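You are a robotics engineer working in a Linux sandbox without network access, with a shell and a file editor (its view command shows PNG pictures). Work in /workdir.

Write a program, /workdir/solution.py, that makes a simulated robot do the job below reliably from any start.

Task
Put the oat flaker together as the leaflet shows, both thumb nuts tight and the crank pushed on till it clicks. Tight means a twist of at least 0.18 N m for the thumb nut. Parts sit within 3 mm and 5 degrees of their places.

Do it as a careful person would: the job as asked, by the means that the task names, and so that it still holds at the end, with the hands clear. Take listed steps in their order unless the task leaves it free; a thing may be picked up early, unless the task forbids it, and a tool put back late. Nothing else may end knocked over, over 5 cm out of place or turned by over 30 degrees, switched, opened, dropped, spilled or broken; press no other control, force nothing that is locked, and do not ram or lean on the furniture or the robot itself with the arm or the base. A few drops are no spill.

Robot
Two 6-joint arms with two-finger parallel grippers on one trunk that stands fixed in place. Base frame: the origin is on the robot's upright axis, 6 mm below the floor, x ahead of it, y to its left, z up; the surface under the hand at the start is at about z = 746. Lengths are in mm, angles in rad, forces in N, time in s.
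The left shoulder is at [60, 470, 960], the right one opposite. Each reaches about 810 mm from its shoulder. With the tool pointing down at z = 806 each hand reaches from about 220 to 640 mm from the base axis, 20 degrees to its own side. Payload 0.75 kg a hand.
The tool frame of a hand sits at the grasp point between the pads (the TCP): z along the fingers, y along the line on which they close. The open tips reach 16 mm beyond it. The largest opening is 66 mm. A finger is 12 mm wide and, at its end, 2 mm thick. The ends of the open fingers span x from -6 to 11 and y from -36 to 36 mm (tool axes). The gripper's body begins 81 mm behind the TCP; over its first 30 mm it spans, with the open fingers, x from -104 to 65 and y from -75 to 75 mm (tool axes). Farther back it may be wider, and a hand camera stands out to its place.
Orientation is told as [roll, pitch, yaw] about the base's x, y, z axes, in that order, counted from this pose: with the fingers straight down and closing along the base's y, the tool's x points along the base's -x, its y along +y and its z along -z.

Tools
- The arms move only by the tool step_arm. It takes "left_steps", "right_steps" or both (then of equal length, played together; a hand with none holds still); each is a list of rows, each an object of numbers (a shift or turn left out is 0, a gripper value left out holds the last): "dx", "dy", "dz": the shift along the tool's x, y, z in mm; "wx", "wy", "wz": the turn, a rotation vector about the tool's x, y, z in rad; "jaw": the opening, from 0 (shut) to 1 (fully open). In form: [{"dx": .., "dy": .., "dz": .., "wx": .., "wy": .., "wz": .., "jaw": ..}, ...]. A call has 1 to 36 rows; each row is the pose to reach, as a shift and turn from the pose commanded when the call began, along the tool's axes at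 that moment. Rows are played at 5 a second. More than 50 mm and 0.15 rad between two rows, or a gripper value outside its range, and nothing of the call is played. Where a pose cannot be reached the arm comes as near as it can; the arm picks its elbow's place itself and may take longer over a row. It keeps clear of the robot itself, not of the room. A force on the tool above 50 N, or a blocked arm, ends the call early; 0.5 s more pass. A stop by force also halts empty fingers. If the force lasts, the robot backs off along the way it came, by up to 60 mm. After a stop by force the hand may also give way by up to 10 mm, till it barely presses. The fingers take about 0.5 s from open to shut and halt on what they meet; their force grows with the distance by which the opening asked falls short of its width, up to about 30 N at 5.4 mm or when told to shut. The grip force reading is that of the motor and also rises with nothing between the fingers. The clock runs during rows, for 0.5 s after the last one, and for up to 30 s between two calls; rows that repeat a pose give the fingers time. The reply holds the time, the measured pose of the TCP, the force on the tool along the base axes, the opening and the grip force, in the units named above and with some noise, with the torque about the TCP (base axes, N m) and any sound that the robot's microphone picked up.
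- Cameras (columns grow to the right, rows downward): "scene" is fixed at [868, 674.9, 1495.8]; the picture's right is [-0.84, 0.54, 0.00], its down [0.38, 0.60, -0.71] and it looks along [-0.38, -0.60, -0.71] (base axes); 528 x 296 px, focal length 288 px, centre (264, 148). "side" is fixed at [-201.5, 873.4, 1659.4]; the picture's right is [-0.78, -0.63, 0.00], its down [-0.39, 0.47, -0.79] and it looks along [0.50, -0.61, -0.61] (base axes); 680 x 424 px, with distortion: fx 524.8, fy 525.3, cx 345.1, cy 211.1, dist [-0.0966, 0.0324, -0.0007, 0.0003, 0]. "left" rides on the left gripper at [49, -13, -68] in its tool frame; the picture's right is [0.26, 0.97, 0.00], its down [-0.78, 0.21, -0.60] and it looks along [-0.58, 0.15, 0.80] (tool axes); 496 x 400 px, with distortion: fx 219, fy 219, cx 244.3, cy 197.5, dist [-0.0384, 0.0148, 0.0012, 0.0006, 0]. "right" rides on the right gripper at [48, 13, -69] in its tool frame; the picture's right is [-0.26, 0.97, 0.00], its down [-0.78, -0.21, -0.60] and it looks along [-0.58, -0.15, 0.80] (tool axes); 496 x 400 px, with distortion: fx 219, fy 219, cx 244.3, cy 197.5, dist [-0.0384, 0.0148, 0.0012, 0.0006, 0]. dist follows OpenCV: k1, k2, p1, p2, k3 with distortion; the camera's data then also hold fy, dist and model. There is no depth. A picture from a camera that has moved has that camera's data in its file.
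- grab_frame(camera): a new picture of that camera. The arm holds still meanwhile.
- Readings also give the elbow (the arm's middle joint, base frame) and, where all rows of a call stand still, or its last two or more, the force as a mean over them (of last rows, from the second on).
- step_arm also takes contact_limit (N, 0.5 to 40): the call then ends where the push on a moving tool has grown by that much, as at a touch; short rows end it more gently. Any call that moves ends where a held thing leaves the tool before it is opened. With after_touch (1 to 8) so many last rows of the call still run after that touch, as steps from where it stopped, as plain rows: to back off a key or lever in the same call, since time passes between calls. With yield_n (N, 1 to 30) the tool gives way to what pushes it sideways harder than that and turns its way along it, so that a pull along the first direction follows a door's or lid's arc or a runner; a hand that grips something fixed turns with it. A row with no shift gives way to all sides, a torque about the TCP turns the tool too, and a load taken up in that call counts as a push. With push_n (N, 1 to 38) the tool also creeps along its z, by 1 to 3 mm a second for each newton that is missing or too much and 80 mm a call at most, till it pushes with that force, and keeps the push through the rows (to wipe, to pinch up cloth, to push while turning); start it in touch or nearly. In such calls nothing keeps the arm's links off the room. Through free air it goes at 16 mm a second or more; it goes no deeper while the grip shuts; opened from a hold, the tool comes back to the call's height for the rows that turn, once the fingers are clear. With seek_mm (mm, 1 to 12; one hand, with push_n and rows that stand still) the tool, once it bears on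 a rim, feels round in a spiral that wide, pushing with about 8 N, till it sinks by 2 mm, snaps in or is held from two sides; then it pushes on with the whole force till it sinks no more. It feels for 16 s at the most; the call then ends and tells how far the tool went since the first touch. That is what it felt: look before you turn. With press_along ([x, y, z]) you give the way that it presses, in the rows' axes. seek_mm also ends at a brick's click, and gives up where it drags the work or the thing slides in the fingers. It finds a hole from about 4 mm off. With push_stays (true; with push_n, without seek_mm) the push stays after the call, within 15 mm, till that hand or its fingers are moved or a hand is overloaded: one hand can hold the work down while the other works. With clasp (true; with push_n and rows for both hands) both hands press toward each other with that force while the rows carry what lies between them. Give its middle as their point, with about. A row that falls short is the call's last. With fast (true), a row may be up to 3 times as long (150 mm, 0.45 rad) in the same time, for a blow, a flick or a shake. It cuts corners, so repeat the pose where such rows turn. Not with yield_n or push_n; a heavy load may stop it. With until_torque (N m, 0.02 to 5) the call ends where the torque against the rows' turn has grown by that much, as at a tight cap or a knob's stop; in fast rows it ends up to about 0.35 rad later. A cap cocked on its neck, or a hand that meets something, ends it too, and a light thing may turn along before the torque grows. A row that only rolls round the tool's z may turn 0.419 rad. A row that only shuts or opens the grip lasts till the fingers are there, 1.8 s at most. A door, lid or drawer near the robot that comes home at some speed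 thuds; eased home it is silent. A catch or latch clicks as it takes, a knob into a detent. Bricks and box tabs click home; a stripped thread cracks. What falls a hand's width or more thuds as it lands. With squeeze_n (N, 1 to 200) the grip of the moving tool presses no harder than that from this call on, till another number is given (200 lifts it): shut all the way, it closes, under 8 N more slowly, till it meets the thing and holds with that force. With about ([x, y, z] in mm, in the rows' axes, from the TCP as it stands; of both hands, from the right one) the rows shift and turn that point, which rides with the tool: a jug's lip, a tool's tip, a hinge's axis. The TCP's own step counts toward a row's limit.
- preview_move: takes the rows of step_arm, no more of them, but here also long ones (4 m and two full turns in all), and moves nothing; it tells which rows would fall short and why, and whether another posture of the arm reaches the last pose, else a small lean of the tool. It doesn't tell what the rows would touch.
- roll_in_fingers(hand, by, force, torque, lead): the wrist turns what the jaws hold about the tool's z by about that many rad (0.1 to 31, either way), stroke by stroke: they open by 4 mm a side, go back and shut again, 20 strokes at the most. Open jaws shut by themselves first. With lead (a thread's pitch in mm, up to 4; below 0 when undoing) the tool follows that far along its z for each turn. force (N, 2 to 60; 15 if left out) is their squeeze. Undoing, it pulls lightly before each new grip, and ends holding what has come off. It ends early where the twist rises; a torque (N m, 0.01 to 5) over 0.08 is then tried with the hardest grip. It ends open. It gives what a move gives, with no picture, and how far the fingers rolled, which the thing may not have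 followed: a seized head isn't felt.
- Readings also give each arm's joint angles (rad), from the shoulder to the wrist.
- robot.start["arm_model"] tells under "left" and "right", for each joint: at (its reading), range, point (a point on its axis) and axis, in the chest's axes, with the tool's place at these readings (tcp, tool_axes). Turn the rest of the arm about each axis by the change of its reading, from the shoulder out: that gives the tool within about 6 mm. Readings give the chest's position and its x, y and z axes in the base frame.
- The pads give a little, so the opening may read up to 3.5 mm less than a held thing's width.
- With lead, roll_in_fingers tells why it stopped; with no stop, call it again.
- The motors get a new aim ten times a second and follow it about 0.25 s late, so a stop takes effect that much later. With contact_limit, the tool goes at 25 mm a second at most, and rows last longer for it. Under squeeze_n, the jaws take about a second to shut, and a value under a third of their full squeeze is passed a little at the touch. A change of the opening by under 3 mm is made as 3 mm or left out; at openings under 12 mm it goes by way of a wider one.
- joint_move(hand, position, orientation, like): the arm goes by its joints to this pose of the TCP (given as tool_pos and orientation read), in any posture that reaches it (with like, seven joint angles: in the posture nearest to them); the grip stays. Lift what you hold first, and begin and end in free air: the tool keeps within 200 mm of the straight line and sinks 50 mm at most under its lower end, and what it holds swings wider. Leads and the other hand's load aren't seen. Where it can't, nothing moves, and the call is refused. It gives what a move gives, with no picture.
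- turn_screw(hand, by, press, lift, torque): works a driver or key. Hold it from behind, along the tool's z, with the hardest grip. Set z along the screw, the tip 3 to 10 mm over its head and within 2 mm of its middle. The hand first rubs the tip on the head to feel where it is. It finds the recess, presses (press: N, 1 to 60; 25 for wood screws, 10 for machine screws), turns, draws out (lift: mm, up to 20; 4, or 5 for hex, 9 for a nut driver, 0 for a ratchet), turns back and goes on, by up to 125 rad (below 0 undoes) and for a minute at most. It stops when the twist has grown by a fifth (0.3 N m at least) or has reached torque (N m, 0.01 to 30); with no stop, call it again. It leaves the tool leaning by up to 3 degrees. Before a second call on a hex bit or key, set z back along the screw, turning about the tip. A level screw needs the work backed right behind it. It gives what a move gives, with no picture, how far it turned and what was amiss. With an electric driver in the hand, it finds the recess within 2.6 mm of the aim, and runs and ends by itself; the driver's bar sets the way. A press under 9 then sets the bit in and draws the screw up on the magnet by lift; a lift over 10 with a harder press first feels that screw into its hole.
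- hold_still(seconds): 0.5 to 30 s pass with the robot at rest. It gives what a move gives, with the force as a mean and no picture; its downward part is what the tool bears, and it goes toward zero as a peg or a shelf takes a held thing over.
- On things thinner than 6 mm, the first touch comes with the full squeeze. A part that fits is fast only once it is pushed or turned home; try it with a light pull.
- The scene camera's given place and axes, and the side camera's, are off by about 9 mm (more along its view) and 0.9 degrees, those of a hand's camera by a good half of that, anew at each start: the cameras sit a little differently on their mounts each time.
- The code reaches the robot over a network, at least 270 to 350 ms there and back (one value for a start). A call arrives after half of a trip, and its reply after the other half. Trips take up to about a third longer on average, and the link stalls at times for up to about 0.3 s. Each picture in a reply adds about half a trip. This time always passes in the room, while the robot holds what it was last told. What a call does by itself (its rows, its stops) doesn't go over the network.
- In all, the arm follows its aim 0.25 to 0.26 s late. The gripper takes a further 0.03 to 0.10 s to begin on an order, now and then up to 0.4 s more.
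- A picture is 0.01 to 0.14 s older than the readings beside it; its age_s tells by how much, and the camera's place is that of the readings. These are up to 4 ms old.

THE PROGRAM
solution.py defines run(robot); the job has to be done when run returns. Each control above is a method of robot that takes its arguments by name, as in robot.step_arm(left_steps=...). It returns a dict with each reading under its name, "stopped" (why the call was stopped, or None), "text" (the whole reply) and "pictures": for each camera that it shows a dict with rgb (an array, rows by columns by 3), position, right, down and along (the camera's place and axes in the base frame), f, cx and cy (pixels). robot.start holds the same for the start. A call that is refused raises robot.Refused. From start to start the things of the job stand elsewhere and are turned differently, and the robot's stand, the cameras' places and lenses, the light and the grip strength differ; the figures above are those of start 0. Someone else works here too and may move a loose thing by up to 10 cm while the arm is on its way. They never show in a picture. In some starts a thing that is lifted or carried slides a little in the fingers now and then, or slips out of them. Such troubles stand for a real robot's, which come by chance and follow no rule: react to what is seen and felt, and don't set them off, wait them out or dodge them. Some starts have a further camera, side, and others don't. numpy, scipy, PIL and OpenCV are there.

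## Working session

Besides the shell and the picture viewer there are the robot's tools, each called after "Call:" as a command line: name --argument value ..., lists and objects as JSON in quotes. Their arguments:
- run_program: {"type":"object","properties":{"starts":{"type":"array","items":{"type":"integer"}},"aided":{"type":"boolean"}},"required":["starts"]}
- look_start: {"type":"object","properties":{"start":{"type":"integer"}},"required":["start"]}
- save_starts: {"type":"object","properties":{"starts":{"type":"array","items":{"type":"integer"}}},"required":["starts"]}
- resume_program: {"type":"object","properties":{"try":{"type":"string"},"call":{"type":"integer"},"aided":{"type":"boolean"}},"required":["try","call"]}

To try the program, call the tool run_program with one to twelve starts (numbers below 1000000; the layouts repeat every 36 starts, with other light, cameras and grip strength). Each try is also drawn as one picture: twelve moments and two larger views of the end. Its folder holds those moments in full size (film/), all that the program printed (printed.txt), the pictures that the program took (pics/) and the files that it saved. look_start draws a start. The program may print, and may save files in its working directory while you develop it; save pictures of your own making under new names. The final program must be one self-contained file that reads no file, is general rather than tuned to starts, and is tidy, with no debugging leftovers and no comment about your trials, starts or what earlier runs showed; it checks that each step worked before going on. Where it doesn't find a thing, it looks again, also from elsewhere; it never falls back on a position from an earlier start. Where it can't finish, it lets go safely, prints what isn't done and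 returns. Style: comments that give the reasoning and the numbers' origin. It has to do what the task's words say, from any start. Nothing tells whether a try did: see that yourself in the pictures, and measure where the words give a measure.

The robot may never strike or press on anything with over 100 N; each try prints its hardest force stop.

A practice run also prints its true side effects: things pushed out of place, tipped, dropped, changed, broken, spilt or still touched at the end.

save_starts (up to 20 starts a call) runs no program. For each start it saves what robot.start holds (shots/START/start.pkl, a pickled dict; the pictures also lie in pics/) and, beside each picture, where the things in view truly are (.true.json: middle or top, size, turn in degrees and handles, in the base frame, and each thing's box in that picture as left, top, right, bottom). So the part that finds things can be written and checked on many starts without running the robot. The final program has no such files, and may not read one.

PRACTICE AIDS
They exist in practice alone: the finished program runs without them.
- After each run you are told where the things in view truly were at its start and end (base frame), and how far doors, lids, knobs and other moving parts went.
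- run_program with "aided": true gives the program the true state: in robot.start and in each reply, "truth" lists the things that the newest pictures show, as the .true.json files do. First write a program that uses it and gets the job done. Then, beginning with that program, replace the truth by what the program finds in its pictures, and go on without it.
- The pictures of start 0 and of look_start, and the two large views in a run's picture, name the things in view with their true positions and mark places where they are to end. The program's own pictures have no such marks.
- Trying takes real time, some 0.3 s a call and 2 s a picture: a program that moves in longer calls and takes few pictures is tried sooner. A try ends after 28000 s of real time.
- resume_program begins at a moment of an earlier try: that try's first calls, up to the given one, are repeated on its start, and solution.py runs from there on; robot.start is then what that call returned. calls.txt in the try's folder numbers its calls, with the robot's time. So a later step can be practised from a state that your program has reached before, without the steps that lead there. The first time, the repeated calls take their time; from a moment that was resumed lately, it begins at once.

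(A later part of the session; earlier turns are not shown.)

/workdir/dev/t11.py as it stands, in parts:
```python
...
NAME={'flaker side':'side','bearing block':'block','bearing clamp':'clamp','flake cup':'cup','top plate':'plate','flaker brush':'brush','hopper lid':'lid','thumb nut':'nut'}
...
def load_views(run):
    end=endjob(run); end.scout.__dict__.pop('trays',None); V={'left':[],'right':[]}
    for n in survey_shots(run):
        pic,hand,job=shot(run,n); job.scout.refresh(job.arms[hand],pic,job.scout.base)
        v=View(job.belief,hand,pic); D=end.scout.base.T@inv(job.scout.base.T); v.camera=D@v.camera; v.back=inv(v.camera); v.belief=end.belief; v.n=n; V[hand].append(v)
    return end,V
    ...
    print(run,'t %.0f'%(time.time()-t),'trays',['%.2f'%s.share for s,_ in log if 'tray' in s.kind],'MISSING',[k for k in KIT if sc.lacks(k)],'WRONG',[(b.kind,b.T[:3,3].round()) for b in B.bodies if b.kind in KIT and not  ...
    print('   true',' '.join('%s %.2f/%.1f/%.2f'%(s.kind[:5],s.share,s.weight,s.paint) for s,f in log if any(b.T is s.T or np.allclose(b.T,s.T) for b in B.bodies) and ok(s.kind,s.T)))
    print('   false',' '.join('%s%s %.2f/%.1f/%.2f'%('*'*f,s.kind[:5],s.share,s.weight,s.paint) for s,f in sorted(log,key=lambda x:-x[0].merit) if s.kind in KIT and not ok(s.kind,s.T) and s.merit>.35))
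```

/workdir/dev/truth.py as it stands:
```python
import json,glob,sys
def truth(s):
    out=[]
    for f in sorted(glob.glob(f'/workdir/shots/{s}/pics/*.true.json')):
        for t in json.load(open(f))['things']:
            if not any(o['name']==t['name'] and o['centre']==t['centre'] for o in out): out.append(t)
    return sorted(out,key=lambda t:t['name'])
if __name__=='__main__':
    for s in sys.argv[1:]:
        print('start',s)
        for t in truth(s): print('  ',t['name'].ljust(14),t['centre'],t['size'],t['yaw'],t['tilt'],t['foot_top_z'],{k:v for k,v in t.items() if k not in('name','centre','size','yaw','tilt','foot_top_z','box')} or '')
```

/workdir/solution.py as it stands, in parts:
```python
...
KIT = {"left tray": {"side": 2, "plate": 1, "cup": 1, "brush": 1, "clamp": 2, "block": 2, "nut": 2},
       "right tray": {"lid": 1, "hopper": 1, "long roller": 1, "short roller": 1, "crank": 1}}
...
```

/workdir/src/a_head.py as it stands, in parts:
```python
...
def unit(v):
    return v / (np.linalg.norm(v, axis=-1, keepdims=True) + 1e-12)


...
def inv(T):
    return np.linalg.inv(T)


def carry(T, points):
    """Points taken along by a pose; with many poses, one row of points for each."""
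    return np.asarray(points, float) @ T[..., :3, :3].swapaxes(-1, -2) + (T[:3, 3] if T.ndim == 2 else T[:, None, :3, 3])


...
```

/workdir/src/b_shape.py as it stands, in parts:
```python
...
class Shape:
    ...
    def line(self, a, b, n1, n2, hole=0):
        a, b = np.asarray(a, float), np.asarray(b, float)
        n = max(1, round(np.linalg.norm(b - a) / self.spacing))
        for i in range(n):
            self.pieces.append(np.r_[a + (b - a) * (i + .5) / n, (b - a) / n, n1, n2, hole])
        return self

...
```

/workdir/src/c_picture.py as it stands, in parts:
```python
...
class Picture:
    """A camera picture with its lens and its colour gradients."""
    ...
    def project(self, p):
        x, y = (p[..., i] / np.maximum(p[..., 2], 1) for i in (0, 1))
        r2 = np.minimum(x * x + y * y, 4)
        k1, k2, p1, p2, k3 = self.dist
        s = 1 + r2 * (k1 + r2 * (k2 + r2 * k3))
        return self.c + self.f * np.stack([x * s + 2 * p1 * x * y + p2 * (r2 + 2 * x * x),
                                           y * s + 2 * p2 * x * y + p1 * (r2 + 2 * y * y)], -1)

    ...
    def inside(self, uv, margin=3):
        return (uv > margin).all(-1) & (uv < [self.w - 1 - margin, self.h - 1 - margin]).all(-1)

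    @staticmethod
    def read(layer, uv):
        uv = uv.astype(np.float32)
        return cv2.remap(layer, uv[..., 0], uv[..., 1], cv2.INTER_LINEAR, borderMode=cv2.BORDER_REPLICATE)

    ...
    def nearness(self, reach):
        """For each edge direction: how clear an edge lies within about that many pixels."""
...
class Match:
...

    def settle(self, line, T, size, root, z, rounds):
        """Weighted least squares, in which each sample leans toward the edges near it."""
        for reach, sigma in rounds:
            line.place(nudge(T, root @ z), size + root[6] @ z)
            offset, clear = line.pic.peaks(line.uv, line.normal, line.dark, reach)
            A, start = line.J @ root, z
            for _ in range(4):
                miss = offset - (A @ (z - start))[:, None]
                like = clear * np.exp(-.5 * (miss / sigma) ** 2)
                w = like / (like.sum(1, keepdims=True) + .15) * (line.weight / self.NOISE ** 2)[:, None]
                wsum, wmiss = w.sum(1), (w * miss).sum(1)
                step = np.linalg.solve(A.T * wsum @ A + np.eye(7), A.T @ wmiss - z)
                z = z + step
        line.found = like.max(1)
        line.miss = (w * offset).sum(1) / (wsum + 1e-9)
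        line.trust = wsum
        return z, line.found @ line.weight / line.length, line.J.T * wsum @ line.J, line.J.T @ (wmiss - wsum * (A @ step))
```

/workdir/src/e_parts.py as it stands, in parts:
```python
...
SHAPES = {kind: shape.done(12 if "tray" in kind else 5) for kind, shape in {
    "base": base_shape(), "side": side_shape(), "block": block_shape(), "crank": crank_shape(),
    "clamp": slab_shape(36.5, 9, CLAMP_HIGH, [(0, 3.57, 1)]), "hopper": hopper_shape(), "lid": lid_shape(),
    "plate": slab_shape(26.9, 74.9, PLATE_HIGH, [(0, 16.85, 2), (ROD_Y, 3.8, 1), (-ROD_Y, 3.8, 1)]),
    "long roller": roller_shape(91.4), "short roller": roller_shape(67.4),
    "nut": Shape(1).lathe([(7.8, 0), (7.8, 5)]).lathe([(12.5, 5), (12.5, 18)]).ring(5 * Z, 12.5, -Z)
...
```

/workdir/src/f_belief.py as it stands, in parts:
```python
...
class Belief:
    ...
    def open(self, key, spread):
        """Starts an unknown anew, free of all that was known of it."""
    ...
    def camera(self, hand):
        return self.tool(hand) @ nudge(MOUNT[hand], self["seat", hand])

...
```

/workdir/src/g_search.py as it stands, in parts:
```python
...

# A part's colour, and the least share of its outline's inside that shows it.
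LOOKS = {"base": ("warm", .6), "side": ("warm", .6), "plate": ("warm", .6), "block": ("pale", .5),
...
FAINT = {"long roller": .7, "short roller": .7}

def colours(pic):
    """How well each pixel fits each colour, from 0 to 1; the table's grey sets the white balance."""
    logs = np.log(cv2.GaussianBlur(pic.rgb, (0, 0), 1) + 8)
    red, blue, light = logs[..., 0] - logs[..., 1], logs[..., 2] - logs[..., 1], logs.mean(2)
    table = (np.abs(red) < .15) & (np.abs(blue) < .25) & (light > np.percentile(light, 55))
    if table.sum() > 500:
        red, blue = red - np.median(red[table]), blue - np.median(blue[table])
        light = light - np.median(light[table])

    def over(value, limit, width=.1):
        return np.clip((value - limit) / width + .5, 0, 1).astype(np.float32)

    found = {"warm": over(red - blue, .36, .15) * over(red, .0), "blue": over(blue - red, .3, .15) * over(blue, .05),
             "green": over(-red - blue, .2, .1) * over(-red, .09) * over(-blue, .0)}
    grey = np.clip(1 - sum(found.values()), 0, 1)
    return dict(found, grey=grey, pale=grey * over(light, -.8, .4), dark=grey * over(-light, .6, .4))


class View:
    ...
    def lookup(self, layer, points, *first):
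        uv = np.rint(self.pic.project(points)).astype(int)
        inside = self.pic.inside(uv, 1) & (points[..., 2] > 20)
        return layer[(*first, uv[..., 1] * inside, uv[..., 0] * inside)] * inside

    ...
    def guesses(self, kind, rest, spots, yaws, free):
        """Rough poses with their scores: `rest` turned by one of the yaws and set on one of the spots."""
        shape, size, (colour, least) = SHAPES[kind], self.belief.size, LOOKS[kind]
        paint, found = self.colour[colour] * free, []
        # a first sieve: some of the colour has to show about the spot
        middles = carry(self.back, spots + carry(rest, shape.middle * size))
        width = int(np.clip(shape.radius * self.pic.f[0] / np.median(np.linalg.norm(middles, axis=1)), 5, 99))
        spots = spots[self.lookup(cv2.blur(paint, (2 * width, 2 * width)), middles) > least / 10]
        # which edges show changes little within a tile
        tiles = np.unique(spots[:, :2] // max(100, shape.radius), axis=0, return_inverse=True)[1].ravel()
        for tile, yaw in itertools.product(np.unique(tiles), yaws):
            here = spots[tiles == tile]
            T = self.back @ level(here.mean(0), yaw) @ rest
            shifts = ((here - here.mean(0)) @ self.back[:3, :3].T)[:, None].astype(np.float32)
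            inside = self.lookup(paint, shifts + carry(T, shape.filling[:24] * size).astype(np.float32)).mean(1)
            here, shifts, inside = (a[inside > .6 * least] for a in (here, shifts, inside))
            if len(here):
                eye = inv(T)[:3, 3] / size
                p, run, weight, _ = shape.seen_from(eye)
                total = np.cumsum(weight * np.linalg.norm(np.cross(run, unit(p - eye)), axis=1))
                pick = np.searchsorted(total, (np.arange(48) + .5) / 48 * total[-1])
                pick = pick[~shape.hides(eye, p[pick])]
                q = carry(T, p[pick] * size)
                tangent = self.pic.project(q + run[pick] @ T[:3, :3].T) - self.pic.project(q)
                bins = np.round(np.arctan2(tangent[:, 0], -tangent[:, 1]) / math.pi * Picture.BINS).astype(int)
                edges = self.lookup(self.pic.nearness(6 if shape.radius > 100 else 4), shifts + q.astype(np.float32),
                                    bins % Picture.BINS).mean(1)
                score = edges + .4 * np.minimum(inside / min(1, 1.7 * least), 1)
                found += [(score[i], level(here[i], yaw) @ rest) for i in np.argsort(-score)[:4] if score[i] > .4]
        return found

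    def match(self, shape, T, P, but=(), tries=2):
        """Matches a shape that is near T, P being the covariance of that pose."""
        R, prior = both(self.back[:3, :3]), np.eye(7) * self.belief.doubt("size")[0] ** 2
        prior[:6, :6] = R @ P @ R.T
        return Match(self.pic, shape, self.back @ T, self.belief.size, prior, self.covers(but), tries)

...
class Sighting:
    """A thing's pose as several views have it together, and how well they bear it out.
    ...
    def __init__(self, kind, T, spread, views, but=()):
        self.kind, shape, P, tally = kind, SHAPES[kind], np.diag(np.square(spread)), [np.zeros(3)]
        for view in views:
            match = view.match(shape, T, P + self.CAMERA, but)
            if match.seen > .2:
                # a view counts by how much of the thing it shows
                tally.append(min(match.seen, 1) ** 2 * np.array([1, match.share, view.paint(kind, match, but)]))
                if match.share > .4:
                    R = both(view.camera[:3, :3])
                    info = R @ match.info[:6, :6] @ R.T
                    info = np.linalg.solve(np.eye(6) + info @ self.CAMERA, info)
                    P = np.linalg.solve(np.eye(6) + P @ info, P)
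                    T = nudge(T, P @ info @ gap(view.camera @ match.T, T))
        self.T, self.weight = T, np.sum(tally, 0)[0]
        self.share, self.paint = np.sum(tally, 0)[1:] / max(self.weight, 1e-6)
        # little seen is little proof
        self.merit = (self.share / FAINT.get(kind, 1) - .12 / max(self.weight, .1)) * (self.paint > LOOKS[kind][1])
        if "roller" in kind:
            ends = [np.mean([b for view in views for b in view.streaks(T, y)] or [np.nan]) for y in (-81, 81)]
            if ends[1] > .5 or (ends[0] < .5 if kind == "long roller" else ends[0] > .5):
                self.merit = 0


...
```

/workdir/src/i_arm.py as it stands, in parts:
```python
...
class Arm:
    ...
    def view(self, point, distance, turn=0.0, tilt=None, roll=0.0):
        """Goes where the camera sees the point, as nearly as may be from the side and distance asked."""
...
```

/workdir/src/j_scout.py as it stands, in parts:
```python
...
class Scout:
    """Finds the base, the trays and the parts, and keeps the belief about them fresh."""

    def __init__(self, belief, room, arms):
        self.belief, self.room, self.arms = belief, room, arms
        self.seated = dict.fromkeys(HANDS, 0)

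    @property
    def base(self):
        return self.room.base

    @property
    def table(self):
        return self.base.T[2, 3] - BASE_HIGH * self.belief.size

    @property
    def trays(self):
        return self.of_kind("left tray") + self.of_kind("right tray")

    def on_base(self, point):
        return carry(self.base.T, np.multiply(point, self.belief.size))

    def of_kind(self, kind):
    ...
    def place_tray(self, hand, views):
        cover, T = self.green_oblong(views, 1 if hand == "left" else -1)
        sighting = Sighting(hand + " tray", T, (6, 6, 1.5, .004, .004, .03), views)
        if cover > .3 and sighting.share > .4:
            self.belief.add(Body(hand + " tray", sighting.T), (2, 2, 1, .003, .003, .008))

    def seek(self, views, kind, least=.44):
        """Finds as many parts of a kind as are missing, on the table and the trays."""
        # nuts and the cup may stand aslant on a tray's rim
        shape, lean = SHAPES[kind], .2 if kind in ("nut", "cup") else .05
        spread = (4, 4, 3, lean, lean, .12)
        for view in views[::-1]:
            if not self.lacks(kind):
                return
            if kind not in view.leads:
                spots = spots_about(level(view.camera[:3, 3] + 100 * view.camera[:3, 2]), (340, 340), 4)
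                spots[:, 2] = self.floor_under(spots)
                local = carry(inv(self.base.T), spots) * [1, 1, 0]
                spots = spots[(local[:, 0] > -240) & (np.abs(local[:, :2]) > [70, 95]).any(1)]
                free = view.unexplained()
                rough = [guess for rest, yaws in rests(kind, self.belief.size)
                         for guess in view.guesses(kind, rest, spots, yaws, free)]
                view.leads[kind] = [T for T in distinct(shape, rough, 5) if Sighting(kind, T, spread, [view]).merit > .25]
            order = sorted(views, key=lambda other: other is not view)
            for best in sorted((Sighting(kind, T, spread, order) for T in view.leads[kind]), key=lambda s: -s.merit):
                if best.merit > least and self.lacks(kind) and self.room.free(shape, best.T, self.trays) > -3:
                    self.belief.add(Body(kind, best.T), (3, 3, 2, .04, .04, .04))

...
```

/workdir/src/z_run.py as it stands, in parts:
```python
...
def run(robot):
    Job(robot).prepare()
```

```bash
cd /workdir && python - <<'EOF'
p='/workdir/src/g_search.py'; s=open(p).read()
a=s.index('# A part\'s colour'); b=s.index('def colours')
s=s[:a]+'''# A part's colour, the least share of its outline's inside that shows it, and the share of its
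# edges that a picture usually shows (the polished rollers mirror what they lie on).
LOOKS = {"base": ("warm", .6, .7), "side": ("warm", .6, .62), "plate": ("warm", .6, .85), "block": ("pale", .5, .6),
         "clamp": ("dark", .4, .75), "nut": ("warm", .5, .75), "cup": ("blue", .05, .57), "brush": ("warm", .2, .6),
         "lid": ("warm", .6, .6), "hopper": ("grey", .4, .66), "long roller": ("grey", .6, .45),
         "short roller": ("grey", .6, .45), "crank": ("warm", .3, .62), "left tray": ("green", .3, .75),
         "right tray": ("green", .3, .75)}


'''+s[b:]
a=s.index('                q = carry(T, p[pick] * size)'); b=s.index('                score = edges')
s=s[:a]+'''                q = shifts + carry(T, p[pick] * size).astype(np.float32)
                tangent = self.pic.project(q + (run[pick] @ T[:3, :3].T).astype(np.float32)) - self.pic.project(q)
                bins = np.rint(np.arctan2(tangent[..., 0], -tangent[..., 1]) / math.pi * Picture.BINS).astype(int)
                edges = self.lookup(self.pic.nearness(6 if shape.radius > 100 else 4), q, bins % Picture.BINS)
                # a long thing's ends count as much as its flanks, which any straight edge would match
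                t = unit(tangent[len(here) // 2])
                edges = edges @ (t @ np.linalg.inv(t.T @ t + np.eye(2)) * t).sum(1) / 2
'''+s[b:]
s=s.replace("np.array([1, match.share, view.paint","np.array([1, match.all_round, view.paint")
s=s.replace("(self.share / FAINT.get(kind, 1) - .12 / max(self.weight, .1))","(self.share / LOOKS[kind][2] - .17 / max(self.weight, .1))")
s=s.replace("if match.share > .4:","if match.share > .6 * LOOKS[kind][2]:")
open(p,'w').write(s)
p='/workdir/src/c_picture.py'; s=open(p).read()
s=s.replace('''    def settle(''','''    @property
    def all_round(self):
        """Like `share`, but low unless edges of all directions were found."""
        normal, weight = self.line.normal, self.line.weight
        found, expected = (np.linalg.det(normal.T * w @ normal) for w in (weight * self.line.found, weight))
        return math.sqrt(max(found, 0) / (expected + 1e-9))

    def settle(''')
open(p,'w').write(s)
p='/workdir/src/j_scout.py'; s=open(p).read()
s=s.replace("least=.44","least=.68").replace("[view]).merit > .25]","[view]).merit > .4]")
open(p,'w').write(s)
p='/workdir/dev/t11.py'; s=open(p).read()
s=s.replace("s.merit>.35))","s.merit>.5))").replace("'%s %.2f/%.1f/%.2f'%(s.kind[:5],s.share,s.weight,s.paint)","'%s %.2f'%(s.kind[:5],s.merit)").replace("s.kind[:5],s.share,s.weight","s.kind[:5],s.merit,s.weight")
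open(p,'w').write(s)
EOF
cd dev; (python -m cProfile -o /tmp/prof t11.py 011_start{1,2,3,8,9} > /tmp/a.txt 2>&1 &  python t11.py 011_start{4,5,7,10,14} > /tmp/b.txt 2>&1; wait); cat /tmp/a.txt /tmp/b.txt | grep -v "false $"; python -c "
import pstats; pstats.Stats('/tmp/prof').sort_stats('tottime').print_stats(12)" | tail -16 | cut -c1-150
```

```text
Traceback (most recent call last):
  File "t11.py", line 24, in <module>
    sc.place_tray(h,V[h][:NV]); [sc.seek(V[h][:NV],k) for k in KIT if KIT[k][0]==h]
                                 ~~~~~~~^^^^^^^^^^^^^
  File "/workdir/src/j_scout.py", line 145, in seek
    for guess in view.guesses(kind, rest, spots, yaws, free)]
                 ~~~~~~~~~~~~^^^^^^^^^^^^^^^^^^^^^^^^^^^^^^^
  File "/workdir/src/g_search.py", line 64, in guesses
    shape, size, (colour, least) = SHAPES[kind], self.belief.size, LOOKS[kind]
                 ^^^^^^^^^^^^^^^
ValueError: too many values to unpack (expected 2)
Traceback (most recent call last):
  File "/workdir/dev/t11.py", line 24, in <module>
    sc.place_tray(h,V[h][:NV]); [sc.seek(V[h][:NV],k) for k in KIT if KIT[k][0]==h]
                                 ~~~~~~~^^^^^^^^^^^^^
  File "/workdir/src/j_scout.py", line 145, in seek
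    for guess in view.guesses(kind, rest, spots, yaws, free)]
                 ~~~~~~~~~~~~^^^^^^^^^^^^^^^^^^^^^^^^^^^^^^^
  File "/workdir/src/g_search.py", line 64, in guesses
    shape, size, (colour, least) = SHAPES[kind], self.belief.size, LOOKS[kind]
                 ^^^^^^^^^^^^^^^
ValueError: too many values to unpack (expected 2)

   ncalls  tottime  percall  cumtime  percall filename:lineno(function)
     5596    0.097    0.000    0.097    0.000 {method 'reduce' of 'numpy.ufunc' objects}
       80    0.056    0.001    0.056    0.001 {GaussianBlur}
       12    0.049    0.004    0.103    0.009 /workdir/src/c_picture.py:10(__init__)
      377    0.031    0.000    0.031    0.000 {built-in method marshal.loads}
    67/65    0.028    0.000    0.030    0.000 {built-in method _imp.create_dynamic}
      235    0.026    0.000    0.056    0.000 /workdir/src/b_shape.py:109(hides)
       19    0.021    0.001    0.072    0.004 /workdir/src/b_shape.py:58(done)
    67634    0.020    0.000    0.020    0.000 {built-in method numpy.array}
      108    0.020    0.000    0.023    0.000 /workdir/src/g_search.py:21(over)
```

```bash
cd /workdir && sed -i 's/shape, size, (colour, least) = /shape, size, (colour, least, _) = /' src/g_search.py
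cd dev; (python -m cProfile -o /tmp/prof t11.py 011_start{1,2,3,8,9} > /tmp/a.txt 2>&1 &  python t11.py 011_start{4,5,7,10,14} > /tmp/b.txt 2>&1; wait); cat /tmp/a.txt /tmp/b.txt | grep -v "false $" | tail -32; python -c "
import pstats; pstats.Stats('/tmp/prof').strip_dirs().sort_stats('cumtime').print_stats(22)" | tail -22 | cut -c1-110
```

```text
011_start1 t 59 trays ['0.75', '0.78'] MISSING ['clamp', 'nut', 'brush', 'short roller'] WRONG []
   true side 0.87 side 0.85 plate 0.85 cup 0.87 clamp 0.95 block 0.81 block 0.71 nut 0.95 lid 0.90 hoppe 0.93 long  0.88 crank 0.84
   false short 0.54/2.0/0.69
011_start2 t 52 trays ['0.78', '0.79'] MISSING ['brush'] WRONG []
   true side 0.70 side 0.98 plate 0.92 cup 0.91 clamp 0.87 clamp 0.92 block 0.97 block 0.94 nut 0.70 nut 0.86 lid 0.98 hoppe 0.93 long  0.88 short 0.96 crank 0.96
   false crank 0.62/3.0/0.65 brush 0.50/0.7/0.48 crank 0.50/3.0/0.64
011_start3 t 53 trays ['0.81', '0.75'] MISSING [] WRONG []
   true side 0.99 side 0.99 plate 1.01 cup 1.04 clamp 1.01 clamp 1.02 block 1.02 block 0.89 nut 1.05 nut 0.93 brush 1.08 lid 0.90 hoppe 0.90 long  0.89 short 0.72 crank 0.98
   false crank 0.63/2.6/0.61
011_start8 t 56 trays ['0.81', '0.78'] MISSING [] WRONG []
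   true side 0.98 side 0.98 plate 0.93 cup 0.91 clamp 0.96 clamp 0.98 block 0.91 block 0.82 nut 1.03 nut 0.89 brush 1.01 lid 0.98 hoppe 0.98 long  0.89 short 0.74 crank 0.92
011_start9 t 52 trays ['0.59', '0.81'] MISSING ['brush'] WRONG []
   true side 0.83 side 0.83 plate 0.86 cup 0.83 clamp 0.87 clamp 0.87 block 0.79 block 0.79 nut 0.94 nut 0.90 lid 0.92 hoppe 0.93 long  0.93 short 0.94 crank 0.88
   false crank 0.61/3.0/0.66 crank 0.60/3.0/0.66
011_start4 t 52 trays ['0.84', '0.78'] MISSING ['nut', 'brush', 'short roller'] WRONG []
   true side 0.98 side 0.94 plate 0.94 cup 1.03 clamp 0.97 clamp 0.94 block 0.94 block 1.05 nut 0.89 lid 0.94 hoppe 0.83 long  0.85 crank 0.85
   false cup 0.57/2.2/0.09 brush 0.55/1.0/0.44 block 0.52/3.0/0.90
011_start5 t 48 trays ['0.78', '0.79'] MISSING [] WRONG []
   true side 0.94 side 0.95 plate 0.93 cup 1.02 clamp 0.97 clamp 0.98 block 0.97 block 0.80 nut 0.89 nut 1.01 brush 0.89 lid 1.08 hoppe 1.01 long  1.02 short 0.93 crank 0.98
011_start7 t 58 trays ['0.87', '0.75'] MISSING [] WRONG []
   true side 1.01 side 1.00 plate 0.93 cup 1.02 clamp 0.89 clamp 0.89 block 1.07 block 0.90 nut 1.02 nut 0.93 brush 0.89 lid 1.04 hoppe 0.86 long  0.88 short 0.70 crank 0.93
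   false brush 0.50/1.9/0.24
011_start10 t 55 trays ['0.75', '0.76'] MISSING [] WRONG []
   true side 0.86 side 0.87 plate 0.88 cup 0.95 clamp 0.94 clamp 0.96 block 0.91 block 0.99 nut 0.88 nut 0.71 brush 1.06 lid 0.93 hoppe 0.95 long  0.94 short 0.78 crank 0.99
   false short 0.72/1.1/0.72 brush 0.72/1.2/0.99 short 0.57/1.1/0.70 short 0.54/2.0/1.00 short 0.52/1.1/0.74
011_start14 t 44 trays ['0.83', '0.77'] MISSING [] WRONG []
   true side 0.99 side 0.98 plate 0.91 cup 0.96 clamp 0.98 clamp 0.89 block 0.98 block 0.96 nut 1.00 nut 0.71 brush 0.97 lid 0.90 hoppe 0.87 long  0.87 short 0.82 crank 0.85
   false crank 0.58/3.0/0.66 crank 0.53/3.0/0.65 brush 0.53/0.9/0.46 brush 0.51/2.9/1.00
       60    0.160    0.003  271.374    4.523 j_scout.py:130(seek)
      146   32.613    0.223  249.747    1.711 g_search.py:62(guesses)
   176215   15.533    0.000  105.152    0.001 g_search.py:51(lookup)
   392965   60.860    0.000   74.230    0.000 c_picture.py:28(project)
   185024   10.085    0.000   56.430    0.000 c_picture.py:41(inside)
  2797953   54.585    0.000   54.585    0.000 {method 'reduce' of 'numpy.ufunc' objects}
    80441   10.615    0.000   48.032    0.001 b_shape.py:82(seen_from)
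   371042    0.181    0.000   46.414    0.000 {method 'all' of 'numpy.ndarray' objects}
   376188    0.120    0.000   46.238    0.000 _methods.py:66(_all)
      825    0.004    0.000   19.242    0.023 t11.py:18(spy)
      825    0.038    0.000   19.238    0.023 g_search.py:139(__init__)
   486127    5.653    0.000   17.927    0.000 numeric.py:1556(cross)
     1347    0.118    0.000   17.875    0.013 c_picture.py:180(__init__)
     1287    0.023    0.000   17.495    0.014 g_search.py:95(match)
   881582    8.055    0.000   11.344    0.000 _index_tricks_impl.py:344(__getitem__)
  1458837    2.920    0.000   10.845    0.000 numeric.py:1482(moveaxis)
   151166    5.501    0.000    9.818    0.000 b_shape.py:109(hides)
  1666680    4.426    0.000    9.033    0.000 _linalg.py:2623(norm)
  1178895    8.782    0.000    8.782    0.000 c_picture.py:29(<genexpr>)
  1028693    2.584    0.000    8.039    0.000 a_head.py:18(unit)
```

```bash
cd /workdir && python - <<'EOF'
p='/workdir/src/c_picture.py'; s=open(p).read()
s=s.replace("        return (uv > margin).all(-1) & (uv < [self.w - 1 - margin, self.h - 1 - margin]).all(-1)\n","        u, v = uv[..., 0], uv[..., 1]\n        return (u > margin) & (v > margin) & (u < self.w - 1 - margin) & (v < self.h - 1 - margin)\n")
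open(p,'w').write(s)
p='/workdir/src/g_search.py'; s=open(p).read()
a=s.index('        # a first sieve'); b=s.index('        # which edges show')
s=s[:a]+'''        # a first sieve: the colour has to show about the spot, and edges of more than one direction
        middles = carry(self.back, spots + carry(rest, shape.middle * size))
        width = 1 + int(2 * shape.radius * self.pic.f[0] / max(self.camera[2, 3] - spots[0, 2], 100))
        edges = np.array([cv2.dilate(layer * free, np.ones((width, width))) for layer in self.pic.nearness(4)[::2]])
        likely = cv2.blur(paint, (width, width)) * (edges.min(0) > .15)
        spots = spots[self.lookup(likely, middles) > least / 12]
'''+s[b:]
open(p,'w').write(s)
EOF
cd dev; cat > t13.py <<'EOF'
from t11 import *
run=sys.argv[1]; job,V=load_views(run); sc=job.scout; B=job.belief; TR=truth(int(run.split('start')[1])); kind=sys.argv[2]; h=KIT[kind][0]; views=V[h][:4]
sc.place_tray(h,views)
for k in sys.argv[3].split(','): sc.seek(views,k)
print([(x['centre'],x['tilt']) for x in TR if NAME.get(x['name'],x['name'])==kind])
d0=core.distinct
def d(shape,scored,most):
    r=d0(shape,scored,most); print('rough',[(np.round(carry(T,shape.middle)).astype(int).tolist(),round(float([s for s,U in scored if U is T][0]),2)) for T in r]); return r
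core.distinct=d
i0=Sighting.__init__
def i(s,k,T,sp,vs,but=()): i0(s,k,T,sp,vs,but); print('   ',len(vs),np.round(carry(s.T,SHAPES[k].middle)),'m %.2f s %.2f w %.1f p %.2f'%(s.merit,s.share,s.weight,s.paint)) if s.share>.3 else 0
Sighting.__init__=i
sc.seek(views,kind)
EOF
python t13.py 011_start2 brush side,plate,cup,nut; python t13.py 011_start4 nut side,plate
```

```text
[([436.0, 195.0, 800.0], 0)]
rough [([610, 236, 808], 0.67), ([598, 228, 808], 0.67), ([770, 360, 803], 0.64), ([762, 348, 803], 0.63), ([574, 172, 808], 0.59)]
    1 [606. 233. 806.] m 0.24 s 0.36 w 0.5 p 0.98
    1 [598. 228. 808.] m 0.31 s 0.30 w 0.9 p 0.99
rough [([767, 573, 803], 0.82), ([515, 569, 803], 0.8), ([515, 581, 803], 0.8), ([671, 465, 803], 0.74), ([547, 213, 808], 0.66)]
    1 [515. 569. 803.] m 0.50 s 0.46 w 0.7 p 0.48
    4 [515. 569. 803.] m 0.50 s 0.46 w 0.7 p 0.48
rough [([725, 571, 803], 0.76), ([737, 579, 803], 0.76), ([585, 243, 808], 0.74), ([441, 543, 803], 0.7), ([441, 567, 803], 0.67)]
    1 [587. 245. 808.] m 0.67 s 0.58 w 0.6 p 0.97
    4 [591. 243. 806.] m 0.48 s 0.35 w 1.7 p 0.88
rough [([432, 188, 808], 0.68), ([412, 176, 808], 0.63), ([448, 204, 808], 0.6), ([588, 176, 808], 0.59), ([552, 356, 803], 0.58)]
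    1 [435. 190. 808.] m 0.45 s 0.55 w 0.4 p 0.59
    1 [442. 196. 806.] m 0.34 s 0.58 w 0.3 p 0.59
    1 [584. 179. 806.] m 0.23 s 0.60 w 0.2 p 0.95
    4 [435. 190. 808.] m 0.38 s 0.47 w 0.4 p 0.54
[([405.0, 333.0, 745.0], 42), ([339.0, 269.0, 743.0], 0)]
rough [([857, -176, 746], 0.52), ([853, 440, 746], 0.5), ([853, -216, 746], 0.46)]
    1 [ 857. -176.  746.] m 0.00 s 0.32 w 1.0 p 0.37
rough [([811, 507, 746], 0.8), ([807, 499, 746], 0.78), ([491, 539, 746], 0.76), ([799, 503, 746], 0.73), ([727, 515, 746], 0.72)]
    1 [811. 507. 746.] m 0.39 s 0.43 w 0.9 p 1.00
    1 [807. 499. 746.] m 0.38 s 0.42 w 0.9 p 1.00
rough [([403, 335, 746], 1.04), ([339, 271, 746], 0.94), ([635, 527, 746], 0.68), ([571, 471, 746], 0.63), ([487, 187, 751], 0.62)]
    1 [403. 336. 746.] m 0.62 s 0.60 w 1.0 p 0.99
    1 [338. 272. 745.] m 0.74 s 0.75 w 0.7 p 1.00
    1 [485. 193. 750.] m 0.00 s 0.43 w 0.5 p 0.30
    4 [403. 336. 746.] m 0.54 s 0.47 w 1.9 p 0.90
    4 [337. 271. 743.] m 0.89 s 0.78 w 1.2 p 1.00
rough [([403, 330, 746], 0.94), ([499, 198, 751], 0.68), ([695, -106, 746], 0.67), ([691, -98, 746], 0.61), ([507, 202, 751], 0.6)]
    1 [403. 330. 746.] m 0.40 s 0.43 w 1.0 p 0.84
    1 [691. -98. 746.] m 0.00 s 0.33 w 0.9 p 0.35
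    4 [403. 336. 747.] m 0.60 s 0.52 w 2.0 p 0.92
```

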